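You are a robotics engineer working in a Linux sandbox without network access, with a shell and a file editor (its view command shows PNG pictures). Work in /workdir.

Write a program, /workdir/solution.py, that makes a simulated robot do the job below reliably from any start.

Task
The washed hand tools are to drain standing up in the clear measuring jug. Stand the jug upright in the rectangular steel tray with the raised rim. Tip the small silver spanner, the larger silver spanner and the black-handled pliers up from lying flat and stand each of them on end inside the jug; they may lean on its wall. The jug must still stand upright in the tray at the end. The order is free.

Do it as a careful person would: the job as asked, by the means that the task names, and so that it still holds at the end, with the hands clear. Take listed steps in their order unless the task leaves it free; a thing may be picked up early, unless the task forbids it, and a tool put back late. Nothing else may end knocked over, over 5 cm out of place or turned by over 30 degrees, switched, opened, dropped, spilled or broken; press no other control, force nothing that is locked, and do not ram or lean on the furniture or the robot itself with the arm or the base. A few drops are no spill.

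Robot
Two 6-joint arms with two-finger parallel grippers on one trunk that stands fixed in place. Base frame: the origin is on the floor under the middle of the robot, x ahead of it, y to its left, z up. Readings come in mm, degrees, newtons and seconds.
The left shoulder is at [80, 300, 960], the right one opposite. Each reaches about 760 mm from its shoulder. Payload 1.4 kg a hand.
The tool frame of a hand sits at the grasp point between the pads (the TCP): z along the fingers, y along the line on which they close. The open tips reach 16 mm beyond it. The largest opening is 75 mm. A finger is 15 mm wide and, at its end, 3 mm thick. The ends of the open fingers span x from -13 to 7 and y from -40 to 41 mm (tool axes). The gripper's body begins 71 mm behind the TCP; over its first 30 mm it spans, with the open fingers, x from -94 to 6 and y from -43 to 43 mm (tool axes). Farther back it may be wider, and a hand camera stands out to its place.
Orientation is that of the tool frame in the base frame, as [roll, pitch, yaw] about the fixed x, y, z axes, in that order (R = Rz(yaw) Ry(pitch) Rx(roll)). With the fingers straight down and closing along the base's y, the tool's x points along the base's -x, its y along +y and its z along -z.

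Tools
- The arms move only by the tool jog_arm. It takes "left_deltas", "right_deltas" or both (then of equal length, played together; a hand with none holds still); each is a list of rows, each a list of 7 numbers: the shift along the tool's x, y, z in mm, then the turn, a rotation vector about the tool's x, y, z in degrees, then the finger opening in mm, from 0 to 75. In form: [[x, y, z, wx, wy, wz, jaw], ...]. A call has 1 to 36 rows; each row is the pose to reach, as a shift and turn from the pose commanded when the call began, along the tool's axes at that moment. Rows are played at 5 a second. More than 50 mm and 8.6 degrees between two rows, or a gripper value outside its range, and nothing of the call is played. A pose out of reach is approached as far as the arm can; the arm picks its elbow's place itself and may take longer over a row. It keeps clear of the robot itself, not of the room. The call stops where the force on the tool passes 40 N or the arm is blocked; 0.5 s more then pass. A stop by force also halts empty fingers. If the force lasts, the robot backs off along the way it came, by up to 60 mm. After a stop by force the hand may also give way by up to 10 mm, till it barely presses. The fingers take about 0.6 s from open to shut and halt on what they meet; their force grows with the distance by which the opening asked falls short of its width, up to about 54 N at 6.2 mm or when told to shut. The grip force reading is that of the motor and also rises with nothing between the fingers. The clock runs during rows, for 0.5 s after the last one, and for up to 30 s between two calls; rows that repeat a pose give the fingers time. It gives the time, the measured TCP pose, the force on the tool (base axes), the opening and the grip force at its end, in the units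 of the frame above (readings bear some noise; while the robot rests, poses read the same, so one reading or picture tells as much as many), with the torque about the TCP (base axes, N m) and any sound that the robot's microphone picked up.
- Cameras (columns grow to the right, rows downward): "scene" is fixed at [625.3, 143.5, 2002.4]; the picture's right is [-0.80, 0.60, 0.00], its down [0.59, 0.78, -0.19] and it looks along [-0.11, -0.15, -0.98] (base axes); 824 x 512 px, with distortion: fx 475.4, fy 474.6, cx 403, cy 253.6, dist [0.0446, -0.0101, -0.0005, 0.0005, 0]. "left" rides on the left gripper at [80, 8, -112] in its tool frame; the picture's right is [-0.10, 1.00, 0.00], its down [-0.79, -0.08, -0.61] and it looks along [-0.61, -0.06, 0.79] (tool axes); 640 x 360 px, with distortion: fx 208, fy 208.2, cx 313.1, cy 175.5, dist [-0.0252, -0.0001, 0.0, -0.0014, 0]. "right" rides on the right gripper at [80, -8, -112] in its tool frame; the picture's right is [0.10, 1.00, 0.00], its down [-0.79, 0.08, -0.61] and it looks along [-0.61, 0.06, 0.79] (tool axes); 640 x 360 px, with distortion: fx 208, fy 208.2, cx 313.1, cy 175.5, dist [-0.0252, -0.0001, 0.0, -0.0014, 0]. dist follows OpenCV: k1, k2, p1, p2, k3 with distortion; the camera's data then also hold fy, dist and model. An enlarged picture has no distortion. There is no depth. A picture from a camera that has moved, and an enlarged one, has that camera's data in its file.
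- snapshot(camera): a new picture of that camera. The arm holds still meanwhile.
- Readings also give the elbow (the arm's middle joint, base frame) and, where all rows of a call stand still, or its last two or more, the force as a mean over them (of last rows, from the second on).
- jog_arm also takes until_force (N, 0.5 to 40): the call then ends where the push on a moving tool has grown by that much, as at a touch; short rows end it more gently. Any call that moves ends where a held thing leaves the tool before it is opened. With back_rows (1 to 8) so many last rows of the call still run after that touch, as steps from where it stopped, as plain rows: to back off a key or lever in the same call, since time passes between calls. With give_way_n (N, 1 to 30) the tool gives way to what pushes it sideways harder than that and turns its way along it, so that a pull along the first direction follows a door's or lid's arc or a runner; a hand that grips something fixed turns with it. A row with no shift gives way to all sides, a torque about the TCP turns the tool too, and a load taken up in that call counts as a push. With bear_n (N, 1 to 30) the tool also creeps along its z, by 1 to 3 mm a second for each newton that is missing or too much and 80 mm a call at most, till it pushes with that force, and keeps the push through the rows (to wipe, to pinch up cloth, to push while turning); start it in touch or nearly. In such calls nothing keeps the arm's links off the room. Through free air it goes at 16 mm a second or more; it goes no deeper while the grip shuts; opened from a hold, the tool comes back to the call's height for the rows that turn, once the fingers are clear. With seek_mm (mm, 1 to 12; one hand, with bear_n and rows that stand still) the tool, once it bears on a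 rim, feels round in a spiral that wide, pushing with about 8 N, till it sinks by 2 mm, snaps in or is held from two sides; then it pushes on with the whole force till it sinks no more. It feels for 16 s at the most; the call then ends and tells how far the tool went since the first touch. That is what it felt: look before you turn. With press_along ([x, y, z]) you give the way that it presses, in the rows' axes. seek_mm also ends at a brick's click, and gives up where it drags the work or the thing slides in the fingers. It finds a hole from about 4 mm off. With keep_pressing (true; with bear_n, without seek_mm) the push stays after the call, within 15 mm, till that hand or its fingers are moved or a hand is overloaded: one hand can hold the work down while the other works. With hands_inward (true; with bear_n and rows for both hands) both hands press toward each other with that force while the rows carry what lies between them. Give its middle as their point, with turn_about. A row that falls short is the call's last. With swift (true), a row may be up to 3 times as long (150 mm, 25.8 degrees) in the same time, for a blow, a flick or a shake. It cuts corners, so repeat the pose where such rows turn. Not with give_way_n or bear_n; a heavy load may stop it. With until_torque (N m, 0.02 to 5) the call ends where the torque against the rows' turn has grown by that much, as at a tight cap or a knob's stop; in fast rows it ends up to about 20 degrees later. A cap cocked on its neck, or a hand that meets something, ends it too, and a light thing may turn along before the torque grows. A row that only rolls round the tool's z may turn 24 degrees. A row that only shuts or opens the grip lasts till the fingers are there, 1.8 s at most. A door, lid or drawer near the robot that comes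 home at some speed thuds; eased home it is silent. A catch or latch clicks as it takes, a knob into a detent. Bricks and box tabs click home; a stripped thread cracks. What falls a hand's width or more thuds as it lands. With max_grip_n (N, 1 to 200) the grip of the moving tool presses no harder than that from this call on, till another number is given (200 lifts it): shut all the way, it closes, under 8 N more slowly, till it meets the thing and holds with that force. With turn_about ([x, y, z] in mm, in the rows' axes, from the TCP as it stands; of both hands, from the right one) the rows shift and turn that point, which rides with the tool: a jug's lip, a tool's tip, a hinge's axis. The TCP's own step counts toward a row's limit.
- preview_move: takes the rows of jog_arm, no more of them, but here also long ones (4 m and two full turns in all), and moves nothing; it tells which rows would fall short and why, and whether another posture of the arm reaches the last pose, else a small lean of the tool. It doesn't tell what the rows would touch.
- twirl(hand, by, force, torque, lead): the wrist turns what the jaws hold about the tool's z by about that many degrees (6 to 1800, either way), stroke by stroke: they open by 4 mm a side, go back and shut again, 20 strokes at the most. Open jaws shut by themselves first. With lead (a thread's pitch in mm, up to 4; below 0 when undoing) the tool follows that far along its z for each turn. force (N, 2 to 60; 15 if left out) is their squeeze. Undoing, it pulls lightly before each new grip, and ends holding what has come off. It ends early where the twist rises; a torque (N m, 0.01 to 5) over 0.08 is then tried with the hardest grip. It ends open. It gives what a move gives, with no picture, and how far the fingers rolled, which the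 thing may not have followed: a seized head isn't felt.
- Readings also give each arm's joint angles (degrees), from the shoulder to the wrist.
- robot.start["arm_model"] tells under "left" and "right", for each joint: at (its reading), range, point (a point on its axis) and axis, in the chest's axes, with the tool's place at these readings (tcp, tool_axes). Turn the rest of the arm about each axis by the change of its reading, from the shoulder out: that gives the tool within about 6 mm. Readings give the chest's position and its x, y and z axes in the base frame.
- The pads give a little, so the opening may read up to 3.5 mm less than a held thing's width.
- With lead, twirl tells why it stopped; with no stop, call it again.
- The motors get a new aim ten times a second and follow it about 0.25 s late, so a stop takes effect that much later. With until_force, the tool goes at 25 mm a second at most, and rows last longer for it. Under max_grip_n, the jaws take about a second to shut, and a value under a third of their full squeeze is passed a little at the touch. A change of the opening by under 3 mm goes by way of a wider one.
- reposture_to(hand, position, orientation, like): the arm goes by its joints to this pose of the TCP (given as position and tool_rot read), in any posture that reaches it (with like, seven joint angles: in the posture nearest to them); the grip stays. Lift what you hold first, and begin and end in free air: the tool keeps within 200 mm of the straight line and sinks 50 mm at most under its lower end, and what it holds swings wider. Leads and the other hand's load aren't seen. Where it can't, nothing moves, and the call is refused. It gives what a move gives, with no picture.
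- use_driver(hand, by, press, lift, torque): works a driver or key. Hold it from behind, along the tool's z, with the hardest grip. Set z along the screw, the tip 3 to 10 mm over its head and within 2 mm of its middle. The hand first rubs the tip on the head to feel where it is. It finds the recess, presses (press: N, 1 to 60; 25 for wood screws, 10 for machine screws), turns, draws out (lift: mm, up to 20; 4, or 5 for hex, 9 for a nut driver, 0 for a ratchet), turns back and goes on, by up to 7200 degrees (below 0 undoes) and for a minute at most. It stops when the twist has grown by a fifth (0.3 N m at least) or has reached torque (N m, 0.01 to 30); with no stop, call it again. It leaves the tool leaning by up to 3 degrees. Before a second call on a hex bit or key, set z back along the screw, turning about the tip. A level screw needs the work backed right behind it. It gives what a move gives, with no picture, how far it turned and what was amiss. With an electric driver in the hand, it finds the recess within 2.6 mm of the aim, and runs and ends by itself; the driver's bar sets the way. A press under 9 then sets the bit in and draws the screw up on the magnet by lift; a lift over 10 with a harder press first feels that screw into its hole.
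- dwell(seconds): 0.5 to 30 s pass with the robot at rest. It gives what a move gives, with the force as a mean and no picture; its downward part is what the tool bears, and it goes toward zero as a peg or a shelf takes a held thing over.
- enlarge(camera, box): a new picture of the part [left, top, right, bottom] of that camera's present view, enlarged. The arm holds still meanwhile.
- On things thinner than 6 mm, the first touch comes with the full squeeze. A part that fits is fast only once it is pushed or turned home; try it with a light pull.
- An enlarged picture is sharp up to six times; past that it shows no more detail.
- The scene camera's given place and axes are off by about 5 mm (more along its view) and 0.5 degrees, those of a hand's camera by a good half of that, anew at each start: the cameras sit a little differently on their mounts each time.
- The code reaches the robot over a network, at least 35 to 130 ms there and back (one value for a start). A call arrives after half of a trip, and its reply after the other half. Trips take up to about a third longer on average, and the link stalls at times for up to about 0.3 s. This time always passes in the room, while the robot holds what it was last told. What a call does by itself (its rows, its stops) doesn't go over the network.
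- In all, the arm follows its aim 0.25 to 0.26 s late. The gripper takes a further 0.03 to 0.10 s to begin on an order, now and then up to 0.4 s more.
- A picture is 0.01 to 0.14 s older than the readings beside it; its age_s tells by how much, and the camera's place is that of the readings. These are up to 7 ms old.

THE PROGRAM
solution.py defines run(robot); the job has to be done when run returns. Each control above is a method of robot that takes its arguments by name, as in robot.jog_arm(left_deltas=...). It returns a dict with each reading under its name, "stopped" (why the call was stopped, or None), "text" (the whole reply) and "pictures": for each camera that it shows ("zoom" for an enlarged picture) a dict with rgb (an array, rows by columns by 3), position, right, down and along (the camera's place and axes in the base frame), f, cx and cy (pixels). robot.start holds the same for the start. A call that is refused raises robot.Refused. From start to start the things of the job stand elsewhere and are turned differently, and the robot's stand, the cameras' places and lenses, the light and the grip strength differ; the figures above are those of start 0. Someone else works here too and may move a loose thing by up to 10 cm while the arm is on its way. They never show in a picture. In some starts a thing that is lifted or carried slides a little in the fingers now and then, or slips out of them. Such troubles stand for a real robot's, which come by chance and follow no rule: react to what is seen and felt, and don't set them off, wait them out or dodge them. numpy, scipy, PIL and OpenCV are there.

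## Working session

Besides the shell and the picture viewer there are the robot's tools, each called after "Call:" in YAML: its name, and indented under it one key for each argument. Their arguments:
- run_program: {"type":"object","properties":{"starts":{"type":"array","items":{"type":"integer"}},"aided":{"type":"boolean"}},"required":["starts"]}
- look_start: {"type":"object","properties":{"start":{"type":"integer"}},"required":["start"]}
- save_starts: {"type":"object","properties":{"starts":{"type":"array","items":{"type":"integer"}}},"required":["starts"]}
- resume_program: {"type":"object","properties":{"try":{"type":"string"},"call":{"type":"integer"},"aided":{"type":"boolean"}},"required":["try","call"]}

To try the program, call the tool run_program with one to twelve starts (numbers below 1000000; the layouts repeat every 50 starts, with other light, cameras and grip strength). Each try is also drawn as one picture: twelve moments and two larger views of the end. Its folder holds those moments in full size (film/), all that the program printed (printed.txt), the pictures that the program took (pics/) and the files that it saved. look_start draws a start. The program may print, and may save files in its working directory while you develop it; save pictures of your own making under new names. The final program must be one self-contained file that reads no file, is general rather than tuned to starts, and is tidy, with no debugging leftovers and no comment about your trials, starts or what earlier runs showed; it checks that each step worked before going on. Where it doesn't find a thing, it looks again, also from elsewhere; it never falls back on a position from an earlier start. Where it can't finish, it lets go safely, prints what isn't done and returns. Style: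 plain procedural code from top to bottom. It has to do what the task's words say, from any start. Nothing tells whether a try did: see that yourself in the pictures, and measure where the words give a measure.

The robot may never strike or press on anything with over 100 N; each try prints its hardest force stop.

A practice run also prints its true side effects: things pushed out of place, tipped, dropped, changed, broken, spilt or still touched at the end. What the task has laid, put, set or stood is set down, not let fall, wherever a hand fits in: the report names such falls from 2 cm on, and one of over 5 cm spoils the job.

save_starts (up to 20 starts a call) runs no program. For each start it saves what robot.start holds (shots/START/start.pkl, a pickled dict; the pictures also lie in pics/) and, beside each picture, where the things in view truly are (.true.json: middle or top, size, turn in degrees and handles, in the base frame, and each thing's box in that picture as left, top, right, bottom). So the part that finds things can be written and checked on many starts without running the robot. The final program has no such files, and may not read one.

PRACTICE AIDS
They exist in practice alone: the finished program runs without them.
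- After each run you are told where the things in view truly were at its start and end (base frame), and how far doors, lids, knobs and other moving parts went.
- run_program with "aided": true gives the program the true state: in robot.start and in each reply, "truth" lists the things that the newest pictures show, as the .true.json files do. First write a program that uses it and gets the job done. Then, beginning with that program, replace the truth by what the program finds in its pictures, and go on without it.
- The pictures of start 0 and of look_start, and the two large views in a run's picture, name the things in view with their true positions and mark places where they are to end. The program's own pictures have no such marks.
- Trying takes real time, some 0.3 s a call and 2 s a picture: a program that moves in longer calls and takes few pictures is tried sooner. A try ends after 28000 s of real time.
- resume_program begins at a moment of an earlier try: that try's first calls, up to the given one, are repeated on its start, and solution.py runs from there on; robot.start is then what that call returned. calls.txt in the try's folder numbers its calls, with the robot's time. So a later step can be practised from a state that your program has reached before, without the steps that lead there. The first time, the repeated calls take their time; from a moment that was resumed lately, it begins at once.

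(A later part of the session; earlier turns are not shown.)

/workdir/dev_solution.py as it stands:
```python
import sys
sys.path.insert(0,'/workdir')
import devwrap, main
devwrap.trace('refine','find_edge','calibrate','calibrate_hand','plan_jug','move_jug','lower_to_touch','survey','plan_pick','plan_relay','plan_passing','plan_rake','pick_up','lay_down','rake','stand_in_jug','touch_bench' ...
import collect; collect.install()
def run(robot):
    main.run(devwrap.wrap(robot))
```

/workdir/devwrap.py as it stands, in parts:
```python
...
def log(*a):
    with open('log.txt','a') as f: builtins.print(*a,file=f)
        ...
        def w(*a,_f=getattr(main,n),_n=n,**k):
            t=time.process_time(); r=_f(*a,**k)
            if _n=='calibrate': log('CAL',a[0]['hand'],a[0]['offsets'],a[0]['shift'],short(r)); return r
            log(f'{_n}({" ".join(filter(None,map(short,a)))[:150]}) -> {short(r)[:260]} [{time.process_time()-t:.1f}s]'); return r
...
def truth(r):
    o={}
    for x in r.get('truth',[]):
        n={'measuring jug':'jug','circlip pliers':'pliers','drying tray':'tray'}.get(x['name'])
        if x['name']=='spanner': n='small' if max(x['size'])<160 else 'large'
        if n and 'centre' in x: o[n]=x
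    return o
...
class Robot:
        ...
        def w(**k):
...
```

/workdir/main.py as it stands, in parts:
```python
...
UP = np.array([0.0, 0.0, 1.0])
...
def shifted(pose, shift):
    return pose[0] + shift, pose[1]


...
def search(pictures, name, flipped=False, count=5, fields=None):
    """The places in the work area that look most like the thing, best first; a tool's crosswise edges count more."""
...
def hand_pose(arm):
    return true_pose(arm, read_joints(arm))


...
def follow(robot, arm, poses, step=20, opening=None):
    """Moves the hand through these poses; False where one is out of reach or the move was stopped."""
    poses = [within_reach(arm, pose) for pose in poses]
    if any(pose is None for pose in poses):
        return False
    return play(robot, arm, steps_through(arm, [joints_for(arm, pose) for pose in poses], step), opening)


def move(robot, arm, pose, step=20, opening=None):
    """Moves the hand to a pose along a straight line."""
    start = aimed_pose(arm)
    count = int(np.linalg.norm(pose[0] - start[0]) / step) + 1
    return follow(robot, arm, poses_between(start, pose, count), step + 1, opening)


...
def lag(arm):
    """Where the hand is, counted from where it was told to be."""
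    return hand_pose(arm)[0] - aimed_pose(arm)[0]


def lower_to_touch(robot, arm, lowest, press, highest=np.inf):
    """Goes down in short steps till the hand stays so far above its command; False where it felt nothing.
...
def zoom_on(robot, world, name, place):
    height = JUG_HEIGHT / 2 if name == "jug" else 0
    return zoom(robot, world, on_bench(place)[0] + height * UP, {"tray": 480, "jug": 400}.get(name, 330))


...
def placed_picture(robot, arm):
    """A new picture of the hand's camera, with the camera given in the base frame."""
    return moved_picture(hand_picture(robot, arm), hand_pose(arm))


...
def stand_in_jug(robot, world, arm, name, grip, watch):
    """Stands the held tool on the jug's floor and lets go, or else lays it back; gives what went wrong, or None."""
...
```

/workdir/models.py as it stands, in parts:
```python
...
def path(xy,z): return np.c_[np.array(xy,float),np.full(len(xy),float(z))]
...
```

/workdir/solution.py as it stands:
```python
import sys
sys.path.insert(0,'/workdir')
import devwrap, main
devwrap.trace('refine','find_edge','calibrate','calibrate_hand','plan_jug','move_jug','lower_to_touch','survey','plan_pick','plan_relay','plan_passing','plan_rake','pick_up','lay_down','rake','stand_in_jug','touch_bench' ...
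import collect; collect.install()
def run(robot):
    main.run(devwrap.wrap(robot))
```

```bash
cd /workdir; python hi.py 058_start86; grep -n "SIDE\|WATCH" runs/058_start86/log.txt | cut -c1-170; grep -o "^  #[0-9]* .*small\[[^ ]*" runs/058_start86/log.txt | awk '{print $1,$NF}' | uniq -f1 | tr '\n' ';'; python t_tilts.py 05 | tail -40
```

```text
== 058_start86
29 CAL right [0.5 -0. 0. 0.3 -1.8 3.1] [-1.8 -0.8 -7.1] (0.47,0.73)
47 CAL [0.4 -0.1 -0.1 -0.7 2.8 0.7] [-8.9 3.5 6.4] (0.42,0.55)
49 still_there(right jug) -> True 
55 still_there(right tray) -> True 
66 move_jug -> None 
73 plan_pick(small -4.50) -> grip(a30 b0 [48. -0. 16.4]) 
79 WATCH [417.1 -232.3 1119.4]
81 hover(small {place:[441.7 440.5 129.6] ([411.1 477.5 916.4],.)) -> (0.70,([411.2 473.8 916.4],.)) 
96 still_there(jug) -> True 
97 SIDE small fit 0.39 turn [-0.9 -1. -0.5] foot moved 2 tilt plan 96 est 97 true 98 [5.6 -9.5 5. ]
116 lower_into_jug -> -3.36 
136 change_in_jug -> 1604.31 
136 put_in_jug -> None 
141 plan_pick(large -4.50) -> grip(a12 b0 [-57.9 0. 16.7]) 
146 WATCH [256.4 -123.4 1143.3]
149 hover(large {place:[513.7 257.5 71.1] ([494.9 202.8 916.7],.)) -> (0.65,([495.1 207.2 916.7],.)) 
163 still_there(jug) -> True 
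164 SIDE large fit 0.32 turn [-0.3 -0.1 -0.1] foot moved 0 tilt plan 90 est 90 true 91 [1.1 -12.1 0.2]
179 lower_into_jug -> 14.91 
197 change_in_jug -> 3562.63 
197 put_in_jug -> None 
201 plan_relay(pliers) -> (grip(a10 b-10 [-37.4 -19.5 17.8]),[564. 350. 270.]) 
204 hover(pliers {place:[579.3 354.5 269.8] ([559.9 392. 917.8],.)) -> (0.50,([557.7 399.2 917.8],.)) 
230 lay_down -> None 
236 plan_pick(pliers -4.50) -> grip(a0 b10 [-62.1 -19.9 17.1]) 
242 WATCH [412.3 -223.9 1120.5]
244 hover(pliers {place:[574.2 345.8 274.6] ([549.4 406.2 917.1],.)) -> (0.54,([539.2 395.9 917.1],.)) 
260 still_there(jug) -> False 
273 lay_down -> None 
273 stand_in_jug -> the jug is no longer where it was seen 
282 put_in_jug -> the jug is no longer where it was seen 
286 plan_relay(pliers) -> (grip(a-10 b-10 [-42.3 -19.9 18. ]),[564. 350. 300.]) 
289 hover(pliers {place:[579.2 353.2 271.4] ([558.3 395. 918. ],.)) -> (0.48,([555. 402.5 918. ],.)) 
315 lay_down -> None 
320 plan_pick(pliers -4.50) -> grip(a8 b10 [-64.1 36.4 17.7]) 
326 WATCH [412.2 -223.2 1119.3]
328 hover(pliers {place:[579.7 349.2 304.7] ([573. 422.6 917.7],.)) -> (0.64,([568.9 412.4 917.7],.)) 
344 still_there(jug) -> True 
345 SIDE pliers fit 0.42 turn [10. -0.6 1.5] foot moved 7 tilt plan 83 est 83 true 84 [-1.1 -22.7 8. ]
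363 lower_into_jug -> -2.72 
381 change_in_jug -> 4191.51 
381 put_in_jug -> None 
jug[503,-16,976]y-68t0z904 small[493,2,958]y115t128z903 large[516,-43,995]y123t80z908 pliers[515,-27,991]y-137t63z905
128:WATCH [ 417.1 -232.3 1119.4]
153:SIDE small fit 0.39 turn [-0.9 -1.  -0.5] foot moved 2 tilt plan 96 est 97 true 98 [ 5.6 -9.5  5. ]
225:WATCH [ 256.4 -123.4 1143.3]
250:SIDE large fit 0.32 turn [-0.3 -0.1 -0.1] foot moved 0 tilt plan 90 est 90 true 91 [  1.1 -12.1   0.2]
368:WATCH [ 412.3 -223.9 1120.5]
498:WATCH [ 412.2 -223.2 1119.3]
524:SIDE pliers fit 0.42 turn [10.  -0.6  1.5] foot moved 7 tilt plan 83 est 83 true 84 [ -1.1 -22.7   8. ]
#5 small[445,434,903]y129t1z899;#96 small[494,-14,1179]y156t98z1109;#126 small[501,-4,959]y121t127z903;#189 small[492,4,958]y115t128z903;#373 small[493,2,958]y115t128z903;050_318 l:s a30b0 x48 s-1.4 z1025 j0,0 [71 - -] | l:l a12b0 x51 s-0.7 z1046 j0,0 [71 74 -] | l:p a8b0 x-63 s5.73 z1066 j0,0 [70 74 58]
050_368 l:s a30b0 x48 s-4.7 z1022 j0,0 [71 - -] | l:l a18b0 x53 s-4.3 z1044 j0,0 [71 75 -] | l:p a8b-10 x-63 s0.15 z1062 j-1,1 [71 75 58]
050_407 l:s a24b0 x-50 s2.10 z1031 j0,0 [72 - -] | l:l a18b0 x53 s0.42 z1049 j1,0 [72 75 -] | l:p a8b-10 x-63 s3.67 z1065 j2,0 [70 75 68]
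050_424 l:s a18b0 x-49 s-1.1 z1021 j-1,0 [49 - -] | l:l a18b0 x-59 s0.88 z1056 j1,0 [47 75 -] | l:p a0b10 x-62 s-5.3 z1050 j5,1 [44 75 57]
050_430 l:s a30b0 x48 s-8.6 z1017 j0,0 [75 - -] | l:l a24b0 x-60 s-1.6 z1053 j0,-1 [75 64 -] | l:p a0b10 x-62 s-4.3 z1051 j1,0 [75 65 59]
050_434 l:s a24b0 x-50 s2.70 z1032 j0,0 [74 - -] | l:l a12b0 x-57 s-0.8 z1052 j0,0 [74 77 -] | l:p a8b-10 x-63 s2.96 z1064 j1,0 [74 77 71]
051_407 l:s a24b0 x-50 s2.04 z1031 j0,0 [72 - -] | l:l a18b0 x53 s-0.2 z1048 j0,0 [72 74 -] | l:p a8b-10 x-63 s-2.0 z1059 j-2,-1 [72 74 58]
051_411 l:s a24b0 x-50 s3.43 z1033 j0,0 [72 - -] | l:l a12b0 x51 s-2.4 z1039 j0,0 [72 58 -] | l:p a8b10 x-64 s12.0 z1070 j0,1 [70 56 60]
051_424 l:s a24b0 x-50 s1.76 z1031 j0,0 [74 - -] | l:l a18b0 x-59 s1.46 z1053 j1,-1 [74 61 -] | l:p a0b10 x-62 s5.18 z1055 j0,-3 [74 63 59]
054_35 l:s a30b0 x48 s2.60 z1029 j0,0 [78 - -] | l:l a12b0 x51 s-2.3 z1044 j0,0 [69 76 -] | l:p a8b0 x-63 s0.06 z1057 j-4,12 [53 75 63]
054_36 
054_37 l:s a30b0 x48 s-6.9 z1019 j0,0 [67 - -] | l:l a18b0 x53 s-6.6 z1036 j1,0 [67 58 -] | l:p a8b10 x-64 s-7.8 z1049 j0,-1 [67 56 61]
054_38 l:s a30b0 x48 s-0.8 z1025 j0,0 [74 - -] | l:l a12b0 x-57 s-2.7 z1050 j0,0 [74 78 -] | l:p a8b-10 x-63 s1.76 z1063 j0,0 [77 76 72]
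057_12 
057_120 
057_29 
057_3 
057_36 
057_73 
058_35 l:s a30b0 x48 s2.66 z1029 j0,0 [76 - -] | l:l a12b0 x51 s-3.4 z1041 j0,0 [76 55 -] | l:p a8b-10 x-63 s1.74 z1061 j-1,0 [76 59 60]
058_36 l:s a30b0 x48 s-2.7 z1023 j0,0 [74 - -] | l:l a12b0 x-57 s11.5 z1060 j0,0 [76 73 -] | l:p a0b10 x-62 s3.52 z1059 j0,0 [76 71 69]
058_8 l:s a24b0 x-50 s-0.2 z1030 j0,0 [75 - -] | l:l a24b0 x-60 s-0.2 z1055 j1,0 [75 63 -] | l:p a8b10 x-64 s-8.4 z1049 j-1,0 [75 66 58]
058_86 l:s a30b0 x48 s-3.3 z1023 j0,0 [53 - -] | l:l a12b0 x-57 s14.9 z1063 j-7,8 [52 80 -] | l:p a8b10 x-64 s-2.7 z1057 j2,-1 [52 80 63]
058_87 l:s a30b0 x48 s-5.7 z1020 j0,0 [72 - -] | l:l a18b0 x53 s-4.8 z1038 j0,0 [72 64 -] | l:p a16b0 x-65 s-0.9 z1059 j-1,-1 [72 84 60]
058_88 l:s a24b0 x-50 s1.51 z1031 j0,0 [74 - -] | l:l a12b0 x-57 s-3.8 z1043 j0,0 [74 65 -] | l:p a8b-10 x-63 s2.61 z1064 j0,0 [74 66 71]
058_89 l:s a30b0 x48 s-3.5 z1023 j0,0 [72 - -] | l:l a12b0 x51 s-5.7 z1041 j0,0 [72 75 -] | l:p a16b0 x-65 s-1.0 z1058 j-1,0 [72 75 58]
058_9 l:s a12b0 x-63 s-6.0 z1037 j0,0 [74 - -] | l:l a18b0 x53 s1.02 z1050 j0,0 [74 63 -] | l:p a8b10 x-64 s-1.3 z1056 j0,0 [74 59 60]
```

```bash
cd /workdir; sed -n 150,196p runs/058_start86/log.txt | sed 's/ large\[.*//' | cut -c1-190; cat exp_release.py
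```

```text
refine(pic jug [499.5 -8.5 295.2]) -> (0.63,[499.8 -8.6 295.1]) [0.0s]
still_there(left jug) -> True [0.1s]
  #97 snapshot right jug[508,-23,976]y-66t0z904 small[494,-14,1179]y156t98z1109
SIDE small fit 0.39 turn [-0.9 -1.  -0.5] foot moved 2 tilt plan 96 est 97 true 98 [ 5.6 -9.5  5. ]
  #98 t150.4 l n6 err [-2.7 -0.9 -1.3] [ 0.7 0.3 -0.2] at [ 478.7  -2.8 1203.7] F[-5.8, 4.6, -6.2] w13.4/0 g53.5 
  #99 t152.3 l n7 err [ -0.2 -2.4 -10.2] [ 1.5 1.3 -0.2] at [ 481.9  -4.3 1180.3] F[7.6, -6.9, 7.9] w13.4/0 g53.3 
  #100 t154.1 l n6 err [-2.7 0.8 0.7] [ 0.2 -0.1 -0.1] at [ 486.1  -3.1 1177.1] F[3.6, -3.2, 4.4] w13.4/0 g53.2 
  #101 t156.0 l n7 err [ 0.1 -1.8 -10.9] [ 1.2 1.2 -0.1] at [ 490.2  -6.5 1150.1] F[4.4, -4.9, 4.3] w13.4/0 g53.2 
  #102 t158.0 l n7 err [-2.2 0.7 0.5] [ 0.4 -0. -0.2] at [ 493.9  -6.6 1147.9] F[-6.2, 4.6, -5.4] w13.4/0 g53.0 
  #103 t159.9 l n7 err [-2. -0.  0.6] [ 0.3 -0.1 -0.3] at [ 500.9  -9.7 1133.3] F[-4.9, 3.3, -3.6] w13.4/0 g53.3 
  #104 t161.9 l n7 err [ -0.8 -0.8 -10.6] [ 1.1 1. -0.3] at [ 503.  -11.3 1107.3] F[-0.2, 0.4, -2.4] w13.4/0 g53.1 
  #105 t163.9 l n7 err [-1.8 0.4 1.4] [ 0.1 -0.2 0. ] at [ 508.8 -12. 1103.5] F[-5.7, 4.1, -4.0] w13.4/0 g52.6 
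  #106 t165.8 l n6 err [ -0.2 -0.8 -11.3] [1.2 1.1 0.1] at [ 511.1 -13.9 1075.3] F[0.2, -0.4, -1.3] w13.4/0 g52.9 
  #107 t167.8 l n7 err [-2.2 0.5 0.3] [ 0.2 -0.3 -0.3] at [ 515.5 -15. 1072.5] F[-5.9, 4.5, -4.3] w13.4/0 g53.5 
  #108 t169.5 l n6 err [-1.1 -0.4 -8.7] [ 1.  0.8 -0.2] at [ 518.2 -16.2 1048.2] F[10.0, -8.1, 5.0] w13.4/0 g53.1 
  #109 t171.3 l n6 err [-1.2 -0.4 -8.9] [ 1.  0.9 -0.3] at [ 518.6 -16.5 1033.1] F[0.9, -0.8, 0.2] w13.4/0 g53.3 
  #110 t172.0 l n1 err [ -1.9 -0.5 -10.6] [ 1.  1. -0.2] at [ 520.3 -15.7 1025.8] F[6.4, -4.9, 2.5] w13.4/0 g52.6 
  #111 t172.8 l n1 err [-1.1 -0.9 -8.5] [ 0.8 0.7 -0.2] at [ 521.4 -16.5 1024.3] F[5.8, -4.9, 3.1] w13.4/0 g53.0 
  #112 t173.6 l n1 err [-0.4 -1. -5.3] [ 0.5 0.4 -0.1] at [ 521.7 -16.8 1024.4] F[-3.3, 2.0, -1.6] w13.4/0 g53.2 
  #113 t174.4 l n1 err [-0. -1.3 -1.1] [ 0.3 0. -0.1] at [ 521.9 -16.9 1024.2] F[4.8, -4.4, 3.9] w13.4/0 g53.1 
  #114 t175.1 l n1 err [ 0.5 -1.7 2.8] [-0.1 -0.4 -0.1] at [ 522.4 -17.3 1023.5] F[4.2, -4.0, 3.4] w13.4/0 g53.0 
  #115 t175.9 l n1 err [ 1.6 -2.6 6.4] [-0.3 -0.8 -0.2] at [ 523.7 -18.3 1023.3] F[5.5, -3.4, 4.5] w13.4/0 g52.8 
  #116 t176.7 l n1 err [ 2.3 -3.1 10.3] [-0.8 -1.5 -0.1] at [ 524.7 -18.6 1023.5] F[8.6, -6.6, 6.6] w13.4/0 g52.7 
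lower_to_touch(left 996.90 7) -> True [0.0s]
lower_into_jug(left ..) -> -3.36 [0.1s]
  #117 t177.6 l n1 err [-0.1 -1.1 3.5] [-0.1 -0.5 -0.1] at [ 521.8 -16.8 1016.5] F[0.2, -0.7, 1.5] w27.5/27 g0.0 
  #118 t178.3 l n1 err [-1.6 0.  1.2] [-0. -0.3 -0.1] at [ 520.4 -15.8 1022. ] F[-4.0, 2.7, -3.5] w27.5/27 g0.0 
  #119 t180.7 l n9 err [ 3.4 -0.2 -5.4] [ 0.2 0.1 -0.3] at [ 506.3  -8.9 1034.7] F[9.4, -5.3, 3.6] w27.5/27 g0.1 
  #120 t183.5 l n11 err [ 1.1 -0.3 -9.6] [ 0.8 1. -0.1] at [ 503.6  -8.9 1110.9] F[4.1, -1.8, 2.4] w27.5/27 g0.1 
stand_in_jug(left small spanner grip(a30 b0 [48.  -0.  16.4]) {arm:right,empty:pic,heading:-5.07}) -> None [0.7s]
  #121 t190.0 l n30 err [1.9 3.1 1.7] [ 0.3 -0.  0.2] at [ 139.2 559.8 1089. ] F[1.9, 2.7, 3.7] w27.5/27 g0.1 
  #122 reposture_to 
  #123 t196.8 r n27 err [ 0.7 0.7 -1. ] [0.5 0. 0.5] at [ 201.2 -530.6 1115.7] F[1.9, -2.4, 4.0] w74.9/75 g0.0 
  #124 t199.1 r n9 err [0.2 0.3 1.6] [-0.4 -0.3 0.3] at [ 157.8 -544.5 1080.5] F[0.6, -0.4, 2.5] w74.9/75 g0.1 
  #125 reposture_to 
  #126 enlarge scene jug[508,-23,976]y-66t0z904 small[501,-4,959]y121t127z903
  #127 enlarge scene jug[508,-23,976]y-66t0z904 small[501,-4,959]y121t127z903
refine(pic small spanner [534. 142. 315.] True) -> (0.36,[533.8 140.8 316. ]) [0.0s]
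  #128 enlarge scene jug[508,-23,976]y-66t0z904 small[501,-4,959]y121t127z903
refine(pic small spanner [514. -98. 30.] False) -> (0.40,[511.9 -97.5 29.2]) [0.0s]
  #129 enlarge scene jug[508,-23,976]y-66t0z904 small[501,-4,959]y121t127z903
refine(pic small spanner [534. 142. 315.] False) -> (0.33,[532.9 140.9 315.6]) [0.0s]
  #130 enlarge scene jug[508,-23,976]y-66t0z904 small[501,-4,959]y121t127z903
refine(pic small spanner [510. -94. 36.] True) -> (0.46,[509.2 -94.4 35. ]) [0.0s]
  #131 enlarge scene jug[508,-23,976]y-66t0z904 small[501,-4,959]y121t127z903
refine(pic small spanner [588. -40. 219.] True) -> (0.42,[588.4 -40.5 218.4]) [0.0s]
  #132 enlarge scene jug[508,-23,976]y-66t0z904 small[501,-4,959]y121t127z903
import sys
sys.path.insert(0,'/workdir')
import numpy as np, devwrap
from scipy.spatial.transform import Rotation
OPEN=float(open('/workdir/exp_open.txt').read())
def run(robot):
    R=Rotation.from_euler('xyz',robot.start['left_tool_rot'],degrees=True).as_matrix(); up=R.T@[0,0,1.]
    def look(tag): print(tag,devwrap.tshort(robot.enlarge(camera='scene',box=[250,150,550,400])).split(' large')[0])
    def go(d,n): 
        t=np.array([.1,.3,.6]+[1]*(n-6)+[.6,.3,.1]) if n>6 else np.ones(n); t=np.cumsum(t)/t.sum()
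        robot.jog_arm(left_deltas=[[*map(float,d*k),0,0,0,OPEN] for k in t])
    look('held'); go(up*0,1); look('open'); go(up*11.6,1); look('up'); go(np.array([0,0,-28.]),9); look('back'); go(up*80,11); look('out')
```

```bash
cd /workdir; cat > t_foot.py <<'E'
import sys,glob,re,numpy as np
# foot of the small spanner in the jug after release, relative to the true jug, in the frame of its lean
rows=[]
for f in sorted(glob.glob('runs/0*/log.txt')):
    if int(f[5:8])<int(sys.argv[1]): continue
    L=open(f).read().split('\n')
    for i,l in enumerate(L):
        if l.startswith('stand_in_jug(') and 'small' in l[:30] and '-> None' in l:
            top=[x for x in L[max(0,i-60):i] if 'snapshot' in x and 'small[' in x]
            aft=next((x for x in L[i:] if 'enlarge' in x and 'small[' in x and 'jug[' in x),None)
            if not aft or not top: continue
            P=lambda x,n: list(map(float,re.search(n+r'\[(-?\d+),(-?\d+),(\d+)\]y(-?\d+)t(\d+)',x).groups()))
            s,j,t=P(aft,'small'),P(aft,'jug'),P(top[-1],'small')
            jc=np.array(j[:2])-14*np.array([np.cos(np.radians(j[3])),np.sin(np.radians(j[3]))])
            u=np.array([np.cos(np.radians(s[3])),np.sin(np.radians(s[3]))]); c=np.array(s[:2])-jc
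            if u@c<0: u=-u
            lean=abs(s[4]-90); foot=c-u*71*np.sin(np.radians(lean))
            g=re.search(r'grip\((a\d+) b\d+ \[ *(-?\d+)',l)
            turn=(s[3]-t[3]+90)%180-90
            print(f[5:-8].ljust(14),g[1],g[2].rjust(3),f'lean {lean:.0f} z {s[2]:.0f} d {foot@u:5.1f} e {foot@[-u[1],u[0]]:5.1f} turned {turn:4.0f} vs spout {(np.degrees(np.arctan2(u[1],u[0]))-j[3])%360-180:.0f}')
E
python t_foot.py 40; echo 27.5 > exp_open.txt; sed -i "s/.split(' large')\[0\]/.split(' large')[0]/" exp_release.py; cp exp_release.py solution.py
```

```text
040_start73    a30  48 lean 15 z 977 d  17.0 e  -6.2 turned   -3 vs spout -34
040_start74    a30 -52 lean 12 z 977 d  24.3 e  -1.5 turned    7 vs spout -25
040_start75    a30  48 lean 13 z 977 d  20.3 e  -2.7 turned  -11 vs spout 169
040_start77    a30  48 lean 11 z 978 d  27.1 e  -3.4 turned    4 vs spout -96
040_start78    a24 -50 lean 18 z 976 d   9.1 e  -0.6 turned    2 vs spout -64
043_start200   a30 -52 lean 13 z 977 d  17.9 e   8.2 turned  -30 vs spout 109
043_start201   a30  48 lean 18 z 976 d   9.6 e   7.3 turned  -14 vs spout -73
043_start202   a24 -66 lean 15 z 976 d  13.6 e   5.3 turned  -25 vs spout -168
043_start204   a24  46 lean 15 z 977 d  16.2 e   4.1 turned  -34 vs spout 177
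043_start205   a30 -52 lean 11 z 977 d  25.1 e  -1.5 turned   -3 vs spout -60
043_start208   a24 -50 lean 11 z 978 d  24.0 e  -8.1 turned    9 vs spout -67
043_start209   a12 -63 lean 9 z 978 d  22.7 e -24.5 turned   61 vs spout -127
043_start214   a30  48 lean 20 z 975 d   4.4 e   8.8 turned  -20 vs spout -142
043_start216   a30 -52 lean 14 z 976 d  15.7 e   8.7 turned  -23 vs spout -94
043_start217   a24 -50 lean 15 z 976 d  14.7 e  -3.2 turned   -4 vs spout -100
043_start218   a30  48 lean 15 z 977 d  14.9 e   9.0 turned  -30 vs spout 144
045_start202   a24 -66 lean 13 z 976 d  15.4 e   8.0 turned  -28 vs spout -173
045_start209   a12 -63 lean 10 z 978 d  27.1 e   0.1 turned   -9 vs spout -161
045_start252   a24 -66 lean 14 z 977 d  16.3 e   1.6 turned  -15 vs spout -166
045_start259   a12 -63 lean 14 z 977 d  17.2 e   2.8 turned   -5 vs spout -171
045_start32    a18 -49 lean 16 z 976 d  13.1 e  -1.9 turned    3 vs spout 167
045_start33    a30 -52 lean 43 z 960 d -45.4 e   0.8 turned   25 vs spout 134
046_start12    a30  48 lean 42 z 959 d -39.5 e   1.8 turned  -36 vs spout -6
046_start133   a30 -52 lean 13 z 976 d  15.0 e  11.4 turned  -41 vs spout -99
046_start33    a30 -52 lean 14 z 977 d  17.4 e   5.0 turned  -19 vs spout -89
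046_start62    a30  48 lean 11 z 978 d  23.4 e -12.8 turned    9 vs spout -157
046_start83    a30 -52 lean 14 z 977 d  18.2 e   2.0 turned  -19 vs spout -86
049_start12    a30  48 lean 16 z 977 d  13.8 e  -4.6 turned    1 vs spout -143
049_start302   a24 -50 lean 10 z 977 d  22.9 e  -0.7 turned  -26 vs spout -157
049_start305   a30 -52 lean 13 z 977 d  20.8 e   1.6 turned    8 vs spout -53
049_start311   a24 -50 lean 17 z 976 d   9.9 e  -1.8 turned   -5 vs spout -121
049_start322   a30 -52 lean 15 z 976 d  15.2 e  -5.8 turned  -11 vs spout 103
049_start326   a12  62 lean 23 z 974 d  -2.6 e  -5.4 turned  -41 vs spout -81
049_start331   a30 -52 lean 15 z 977 d  15.6 e  -4.5 turned  -12 vs spout -163
050_start318   a30  48 lean 19 z 976 d   5.6 e   6.7 turned  -25 vs spout 147
050_start368   a30  48 lean 19 z 976 d   5.4 e   8.1 turned  -19 vs spout 145
050_start407   a24 -50 lean 18 z 976 d   8.7 e  -1.8 turned    7 vs spout 152
050_start424   a18 -49 lean 41 z 961 d -41.4 e   5.3 turned   37 vs spout -22
050_start430   a30  48 lean 15 z 977 d  15.4 e   2.5 turned  -18 vs spout -153
050_start434   a24 -50 lean 16 z 976 d  14.1 e  -1.3 turned   -9 vs spout -65
051_start407   a24 -50 lean 18 z 976 d   7.7 e  -2.0 turned   11 vs spout 153
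051_start411   a24 -50 lean 18 z 976 d   9.1 e  -0.4 turned   -8 vs spout -117
051_start424   a24 -50 lean 16 z 976 d  16.9 e   1.8 turned   16 vs spout -22
054_start35    a30  48 lean 12 z 978 d  22.0 e  -2.7 turned   -4 vs spout -155
054_start37    a30  48 lean 23 z 974 d  -2.4 e  -5.7 turned    8 vs spout -127
054_start38    a30  48 lean 16 z 977 d  12.7 e   7.2 turned  -14 vs spout 119
058_start35    a30  48 lean 14 z 977 d  18.5 e  -5.0 turned    9 vs spout -147
058_start36    a30  48 lean 16 z 977 d  13.9 e  -3.7 turned  -12 vs spout -140
058_start8     a24 -50 lean 15 z 977 d  15.7 e  -6.6 turned   -5 vs spout -67
058_start86    a30  48 lean 37 z 959 d -36.7 e  -2.1 turned  -35 vs spout 7
058_start87    a30  48 lean 18 z 976 d   8.7 e   0.9 turned   -7 vs spout -134
058_start88    a24 -50 lean 16 z 976 d  14.0 e   1.2 turned    0 vs spout 106
058_start89    a30  48 lean 18 z 976 d   8.4 e   2.3 turned   -3 vs spout -128
058_start9     a12 -63 lean 16 z 976 d  13.0 e   2.3 turned  -26 vs spout -163
```

Call:
resume_program:
  try: "058_start86"
  call: 116
  aided: true

```text
start 86: the program ran to its end; ended at 183 s after 9 calls; force stops 0; side effects: none; picture: runs/059_start86/film.png
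truly, at the start (base frame, mm): measuring jug middle [507.0, -307.0, 972.0], turned -56.0 degrees; drying tray top [496.0, -2.0, 901.0], turned 38.0 degrees; spanner middle [445.0, 434.0, 903.0], turned 129.0 degrees; oil jug top [499.0, -295.0, 904.0], turned -56.0 degrees; spanner middle [516.0, 253.0, 904.0], turned 71.0 degrees; circlip pliers middle [600.0, 350.0, 905.0], turned -90.0 degrees; pliers handle middle [570.0, 369.0, 906.0], turned to -0.0 degrees (shut 0.0, open 14.0); steel tongs middle [516.0, -636.0, 908.0], turned -90.0 degrees; spanners drawer middle [560.0, -300.0, 740.0], slid to 0.0 (shut 0.0, open 400.0); drying tray middle [496.0, -2.0, 909.0], turned 38.0 degrees; bearings drawer middle [560.0, -300.0, 624.0], slid to 0.0 (shut 0.0, open 400.0); steel parts dish middle [730.0, -480.0, 921.0], turned -90.0 degrees
truly, at the end (base frame, mm): measuring jug middle [508.0, -23.0, 976.0], turned -66.0 degrees; drying tray top [496.0, -2.0, 901.0], turned 38.0 degrees; spanner middle [500.0, -4.0, 959.0], turned 121.0 degrees; oil jug top [502.0, -10.0, 908.0], turned -66.0 degrees; spanner middle [516.0, 253.0, 904.0], turned 71.0 degrees; circlip pliers middle [600.0, 350.0, 905.0], turned -90.0 degrees; drying tray middle [496.0, -2.0, 909.0], turned 38.0 degrees; bolted input shaft middle [785.0, -134.0, 1112.0], turned to 0.0 degrees (shut 0.0, open 360.0); cap nut middle [743.0, 98.0, 904.0], turned -90.0 degrees; washer middle [740.0, 112.0, 901.0], turned -90.0 degrees; breather middle [742.0, 133.0, 907.0], turned 37.0 degrees; nut middle [756.0, 109.0, 903.0], turned -80.0 degrees; neutral switch middle [739.0, 154.0, 910.0], turned -135.0 degrees; shift arm middle [780.0, 121.0, 908.0], turned -109.0 degrees; pump drive gear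 middle [761.0, 204.0, 907.0], turned -96.0 degrees; pump ring gear middle [766.0, 204.0, 907.0], turned -95.0 degrees
truly, parts that move: pliers handle turns from 0 (shut) to 14 (open) degrees: -0 at the start, -0 to -0 on the way, -0 at the end; spanners drawer slides from 0 (shut) to 400 (open) mm: 0 at the start, 0 to 0 on the way, 0 at the end; bearings drawer slides from 0 (shut) to 400 (open) mm: 0 at the start, 0 to 0 on the way, 0 at the end; bolted input shaft turns from 0 (shut) to 360 (open) degrees: 0 at the start, 0 to 0 on the way, 0 at the end; heater dial turns from 0 (shut) to 90 (open) degrees: 0 at the start, 0 to 0 on the way, 0 at the end; bolt shank slides from 0 (shut) to 63 (open) mm: 0 at the start, 0 to 0 on the way, 0 at the end; inner mounting bolt turns from 0 (shut) to 14283 (open) degrees: 0 at the start, 0 to 0 on the way, 0 at the end
held jug[508,-23,976]y-66t0z904 small[533,-30,978]y-17t79z908
open jug[508,-23,976]y-66t0z904 small[537,-24,977]y7t78z907
up jug[508,-23,976]y-66t0z904 small[537,-18,977]y26t80z906
back jug[508,-23,976]y-66t0z904 small[500,-4,959]y121t127z903
out jug[508,-23,976]y-66t0z904 small[500,-4,959]y121t127z903
```

```bash
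cd /workdir; cat > exp_peek.py <<'E'
import sys
sys.path.insert(0,'/workdir')
exec(open('/workdir/dev_solution.py').read())
import pickle, numpy as np
from main import *
S={'n':0}
sj,low,pl=main.stand_in_jug,main.lower_into_jug,main.plan_standing
def sj2(robot,world,arm,name,grip,watch): S.update(world=world,name=name,on=True); r=sj(robot,world,arm,name,grip,watch); S['on']=False; return r
wg=main.watched_grip
def wg2(*a): S['held']=wg(*a); return S['held']
def peek(robot,arm,tag):
    p=placed_picture(robot,arm); T=devwrap.truth(robot.last); w=S['world']
    if 'jug' not in T or S['name'].split()[0] not in T: zoom_on(robot,w,'jug',w['things']['jug']['place']); T={**devwrap.truth(robot.last),**T}
    S['n']+=1
    pickle.dump(dict(tag=tag,picture={k:v for k,v in p.items() if k!='edges'},hand=hand_pose(arm),held=S['held'],name=S['name'],things={k:dict(v) for k,v in w['things'].items()},standing=list(w['standing']),truth=T),open(f"peek{S['n']}.pkl",'wb'))
def low2(robot,arm,path):
    peek(robot,arm,'top'); ok=True
    for i,pose in enumerate(path[1:-1]):
        ok=follow(robot,arm,[pose],8) and lag(arm)[2]<13
        if not ok: break
        if i in (len(path)-9,len(path)-4): peek(robot,arm,'mid' if i==len(path)-9 else 'low')
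    if ok:
        move(robot, arm, shifted(path[-1], 10 * UP - lag(arm) * [1, 1, 0]), 6)
        lower_to_touch(robot, arm, path[-1][0][2] - 30, 7)
        peek(robot,arm,'end')
    return hand_pose(arm)[0][2] - path[-1][0][2]
main.stand_in_jug,main.lower_into_jug,main.watched_grip=sj2,low2,wg2
main.not_done=lambda world: [] if len(world['standing'])>=1 else ['x']
E
cp exp_peek.py solution.py
```

```text
(no output)
```

Call:
run_program:
  starts: [86,501,502,504,505,506,507,510,511,513]
  aided: true

```text
start 86: the program crashed; ended at 149 s after 97 calls; force stops 0; side effects: spanner is still touched; picture: runs/060_start86/film.png
truly, at the start (base frame, mm): measuring jug middle [507.0, -307.0, 972.0], turned -56.0 degrees; drying tray top [496.0, -2.0, 901.0], turned 38.0 degrees; spanner middle [445.0, 434.0, 903.0], turned 129.0 degrees; oil jug top [499.0, -295.0, 904.0], turned -56.0 degrees; spanner middle [516.0, 253.0, 904.0], turned 71.0 degrees; circlip pliers middle [600.0, 350.0, 905.0], turned -90.0 degrees; pliers handle middle [570.0, 369.0, 906.0], turned to -0.0 degrees (shut 0.0, open 14.0); steel tongs middle [516.0, -636.0, 908.0], turned -90.0 degrees; spanners drawer middle [560.0, -300.0, 740.0], slid to 0.0 (shut 0.0, open 400.0); drying tray middle [496.0, -2.0, 909.0], turned 38.0 degrees; bearings drawer middle [560.0, -300.0, 624.0], slid to 0.0 (shut 0.0, open 400.0); steel parts dish middle [730.0, -480.0, 921.0], turned -90.0 degrees
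truly, at the end (base frame, mm): measuring jug middle [506.0, -24.0, 976.0], turned -65.0 degrees; drying tray top [496.0, -2.0, 901.0], turned 38.0 degrees; spanner middle [489.0, -19.0, 1182.0], turned 169.0 degrees; oil jug top [500.0, -11.0, 908.0], turned -65.0 degrees; spanner middle [516.0, 253.0, 904.0], turned 71.0 degrees; circlip pliers middle [600.0, 350.0, 905.0], turned -90.0 degrees; drying tray middle [496.0, -2.0, 909.0], turned 38.0 degrees; bolted input shaft middle [785.0, -134.0, 1112.0], turned to 0.0 degrees (shut 0.0, open 360.0); spanners drawer middle [560.0, -300.0, 740.0], slid to 0.0 (shut 0.0, open 400.0); breather middle [742.0, 133.0, 907.0], turned 37.0 degrees; neutral switch middle [739.0, 154.0, 910.0], turned -135.0 degrees
truly, parts that move: pliers handle turns from 0 (shut) to 14 (open) degrees: -0 at the start, -0 to -0 on the way, -0 at the end; spanners drawer slides from 0 (shut) to 400 (open) mm: 0 at the start, 0 to 0 on the way, 0 at the end; bearings drawer slides from 0 (shut) to 400 (open) mm: 0 at the start, 0 to 0 on the way, 0 at the end; bolted input shaft turns from 0 (shut) to 360 (open) degrees: 0 at the start, 0 to 0 on the way, 0 at the end; bolt shank slides from 0 (shut) to 63 (open) mm: 0 at the start, 0 to 0 on the way, 0 at the end
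py>", line 203, in _run_module_as_main
  File "<frozen runpy>", line 88, in _run_code
  File "/workdir/main.py", line 1740, in run
    do_job(robot, world, arms)
    ~~~~~~^^^^^^^^^^^^^^^^^^^^
  File "/workdir/main.py", line 1722, in do_job
    tried, trouble = (tool_step if jug_in_tray(world) else jug_step)(robot, world, arms)
                     ~~~~~~~~~~~~~~~~~~~~~~~~~~~~~~~~~~~~~~~~~~~~~~~^^^^^^^^^^^^^^^^^^^^
  File "/workdir/main.py", line 1699, in tool_step
    trouble = action(robot, world, arm, name, *details)
  File "/workdir/collect.py", line 19, in h2
    r=h(robot,world,arm,name,grip); D['result']=r; D['scene_after']=slim(zoom(robot,world,on_bench(j)[0],600)); D['truth_after']=devwrap.truth(robot.last)
  File "/workdir/devwrap.py", line 24, in w
    t=time.process_time(); r=_f(*a,**k)
                             ~~^^^^^^^^
  File "/workdir/main.py", line 1632, in put_in_jug
    trouble = stand_in_jug(robot, world, arm, name, grip, watch)
  File "solution.py", line 8, in sj2
    def sj2(robot,world,arm,name,grip,watch): S.update(world=world,name=name,on=True); r=sj(robot,world,arm,name,grip,watch); S['on']=False; return r
                                                                                         ~~^^^^^^^^^^^^^^^^^^^^^^^^^^^^^^^^^
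  File "/workdir/devwrap.py", line 24, in w
    t=time.process_time(); r=_f(*a,**k)
                             ~~^^^^^^^^
  File "/workdir/main.py", line 1604, in stand_in_jug
    planned, held = held, watched_grip(robot, world, arm, name, grip, held, watch)
                          ~~~~~~~~~~~~^^^^^^^^^^^^^^^^^^^^^^^^^^^^^^^^^^^^^^^^^^^^
  File "solution.py", line 10, in wg2
    def wg2(*a): S['held']=wg(*a); return S['held']
                           ~~^^^^
  File "/workdir/main.py", line 1580, in watched_grip
    fit, seen = hanging_grip(watch["empty"], picture, arm, name, world["things"][name], grip)
                ~~~~~~~~~~~~^^^^^^^^^^^^^^^^^^^^^^^^^^^^^^^^^^^^^^^^^^^^^^^^^^^^^^^^^^^^^^^^^
  File "/workdir/collect.py", line 8, in f2
    fit,seen=f(empty,picture,arm,name,thing,grip); T=devwrap.truth(S['r'].last).get(name.split()[0]); H=hand_pose(arm)
                                                     ~~~~~~~~~~~~~^^^^^^^^^^^^^
  File "/workdir/devwrap.py", line 30, in truth
    for x in r.get('truth',[]):
             ^^^^^
AttributeError: 'function' object has no attribute 'get'

start 501: the program crashed; ended at 158 s after 95 calls; force stops 0; side effects: spanner is still touched; picture: runs/060_start501/film.png
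truly, at the start (base frame, mm): measuring jug middle [477.0, -386.0, 972.0], turned 167.0 degrees; drying tray top [495.0, 66.0, 901.0], turned 104.0 degrees; spanner middle [429.0, 489.0, 903.0], turned -80.0 degrees; oil jug top [491.0, -389.0, 904.0], turned 167.0 degrees; spanner middle [439.0, 332.0, 903.0], turned -5.0 degrees; circlip pliers middle [614.0, 372.0, 905.0], turned 77.0 degrees; drying tray middle [495.0, 66.0, 909.0], turned 104.0 degrees; steel tongs middle [516.0, -636.0, 908.0], turned -90.0 degrees; pliers handle middle [639.0, 347.0, 906.0], turned to -0.0 degrees (shut 0.0, open 14.0); spanners drawer middle [560.0, -300.0, 740.0], slid to 0.0 (shut 0.0, open 400.0); bearings drawer middle [560.0, -300.0, 624.0], slid to 0.0 (shut 0.0, open 400.0); steel parts dish middle [730.0, -480.0, 921.0], turned -90.0 degrees
truly, at the end (base frame, mm): measuring jug middle [503.0, 62.0, 976.0], turned -71.0 degrees; drying tray top [495.0, 66.0, 901.0], turned 104.0 degrees; spanner middle [482.0, 73.0, 1176.0], turned -153.0 degrees; oil jug top [499.0, 76.0, 908.0], turned -71.0 degrees; spanner middle [439.0, 332.0, 903.0], turned -5.0 degrees; circlip pliers middle [614.0, 372.0, 905.0], turned 77.0 degrees; drying tray middle [495.0, 66.0, 909.0], turned 104.0 degrees; bolted input shaft middle [785.0, -134.0, 1112.0], turned to 0.0 degrees (shut 0.0, open 360.0); cap nut middle [743.0, 98.0, 904.0], turned -90.0 degrees; neutral switch middle [739.0, 154.0, 910.0], turned -135.0 degrees; washer middle [740.0, 112.0, 901.0], turned -90.0 degrees; breather middle [742.0, 133.0, 907.0], turned 37.0 degrees; nut middle [756.0, 109.0, 903.0], turned -80.0 degrees; steel parts dish middle [730.0, -480.0, 921.0], turned -90.0 degrees
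truly, parts that move: pliers handle turns from 0 (shut) to 14 (open) degrees: -0 at the start, -0 to -0 on the way, -0 at the end; spanners drawer slides from 0 (shut) to 400 (open) mm: 0 at the start, 0 to 0 on the way, 0 at the end; bearings drawer slides from 0 (shut) to 400 (open) mm: 0 at the start, 0 to 0 on the way, 0 at the end; bolted input shaft turns from 0 (shut) to 360 (open) degrees: 0 at the start, 0 to 0 on the way, 0 at the end; heater dial turns from 0 (shut) to 90 (open) degrees: 0 at the start, 0 to 0 on the way, 0 at the end
py>", line 203, in _run_module_as_main
  File "<frozen runpy>", line 88, in _run_code
  File "/workdir/main.py", line 1740, in run
    do_job(robot, world, arms)
    ~~~~~~^^^^^^^^^^^^^^^^^^^^
  File "/workdir/main.py", line 1722, in do_job
    tried, trouble = (tool_step if jug_in_tray(world) else jug_step)(robot, world, arms)
                     ~~~~~~~~~~~~~~~~~~~~~~~~~~~~~~~~~~~~~~~~~~~~~~~^^^^^^^^^^^^^^^^^^^^
  File "/workdir/main.py", line 1699, in tool_step
    trouble = action(robot, world, arm, name, *details)
  File "/workdir/collect.py", line 19, in h2
    r=h(robot,world,arm,name,grip); D['result']=r; D['scene_after']=slim(zoom(robot,world,on_bench(j)[0],600)); D['truth_after']=devwrap.truth(robot.last)
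  File "/workdir/devwrap.py", line 24, in w
    t=time.process_time(); r=_f(*a,**k)
                             ~~^^^^^^^^
  File "/workdir/main.py", line 1632, in put_in_jug
    trouble = stand_in_jug(robot, world, arm, name, grip, watch)
  File "solution.py", line 8, in sj2
    def sj2(robot,world,arm,name,grip,watch): S.update(world=world,name=name,on=True); r=sj(robot,world,arm,name,grip,watch); S['on']=False; return r
                                                                                         ~~^^^^^^^^^^^^^^^^^^^^^^^^^^^^^^^^^
  File "/workdir/devwrap.py", line 24, in w
    t=time.process_time(); r=_f(*a,**k)
                             ~~^^^^^^^^
  File "/workdir/main.py", line 1604, in stand_in_jug
    planned, held = held, watched_grip(robot, world, arm, name, grip, held, watch)
                          ~~~~~~~~~~~~^^^^^^^^^^^^^^^^^^^^^^^^^^^^^^^^^^^^^^^^^^^^
  File "solution.py", line 10, in wg2
    def wg2(*a): S['held']=wg(*a); return S['held']
                           ~~^^^^
  File "/workdir/main.py", line 1580, in watched_grip
    fit, seen = hanging_grip(watch["empty"], picture, arm, name, world["things"][name], grip)
                ~~~~~~~~~~~~^^^^^^^^^^^^^^^^^^^^^^^^^^^^^^^^^^^^^^^^^^^^^^^^^^^^^^^^^^^^^^^^^
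  File "/workdir/collect.py", line 8, in f2
    fit,seen=f(empty,picture,arm,name,thing,grip); T=devwrap.truth(S['r'].last).get(name.split()[0]); H=hand_pose(arm)
                                                     ~~~~~~~~~~~~~^^^^^^^^^^^^^
  File "/workdir/devwrap.py", line 30, in truth
    for x in r.get('truth',[]):
             ^^^^^
AttributeError: 'function' object has no attribute 'get'

start 502: the program crashed; ended at 147 s after 95 calls; force stops 0; side effects: spanner is still touched; picture: runs/060_start502/film.png
truly, at the start (base frame, mm): measuring jug middle [477.0, -470.0, 972.0], turned -61.0 degrees; drying tray top [536.0, -76.0, 901.0], turned -130.0 degrees; spanner middle [439.0, 290.0, 903.0], turned -41.0 degrees; oil jug top [470.0, -457.0, 904.0], turned -61.0 degrees; spanner middle [530.0, 250.0, 904.0], turned -90.0 degrees; circlip pliers middle [631.0, 347.0, 905.0], turned 71.0 degrees; steel tongs middle [516.0, -736.0, 908.0], turned -90.0 degrees; spanners drawer middle [560.0, -400.0, 740.0], slid to 0.0 (shut 0.0, open 400.0); pliers handle middle [654.0, 320.0, 906.0], turned to -0.0 degrees (shut 0.0, open 14.0); bearings drawer middle [560.0, -400.0, 624.0], slid to 0.0 (shut 0.0, open 400.0); inspection cover middle [500.0, 660.0, 904.0], turned -90.0 degrees; steel parts dish middle [730.0, -580.0, 921.0], turned -90.0 degrees; heater dial middle [605.0, -868.0, 936.0], turned to 0.0 degrees (shut 0.0, open 90.0); drying tray middle [536.0, -76.0, 909.0], turned -130.0 degrees
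truly, at the end (base frame, mm): measuring jug middle [542.0, -92.0, 976.0], turned -73.0 degrees; drying tray top [536.0, -76.0, 901.0], turned -130.0 degrees; spanner middle [523.0, -71.0, 1171.0], turned -41.0 degrees; oil jug top [538.0, -78.0, 908.0], turned -73.0 degrees; spanner middle [530.0, 250.0, 904.0], turned -90.0 degrees; circlip pliers middle [631.0, 347.0, 905.0], turned 71.0 degrees; drying tray middle [536.0, -76.0, 909.0], turned -130.0 degrees; bolted input shaft middle [785.0, -234.0, 1112.0], turned to 0.0 degrees (shut 0.0, open 360.0); cap nut middle [743.0, -2.0, 904.0], turned -90.0 degrees; washer middle [740.0, 12.0, 901.0], turned -90.0 degrees; breather middle [742.0, 33.0, 907.0], turned 37.0 degrees; neutral switch middle [739.0, 54.0, 910.0], turned -135.0 degrees; inner mounting bolt middle [915.0, -56.0, 1148.0], turned to 0.0 degrees (shut 0.0, open 14283.0); nut middle [756.0, 9.0, 903.0], turned -80.0 degrees; bolt shank middle [918.0, -93.0, 1148.0], slid to 0.0 (shut 0.0, open 63.0); shift arm middle [780.0, 21.0, 908.0], turned -109.0 degrees
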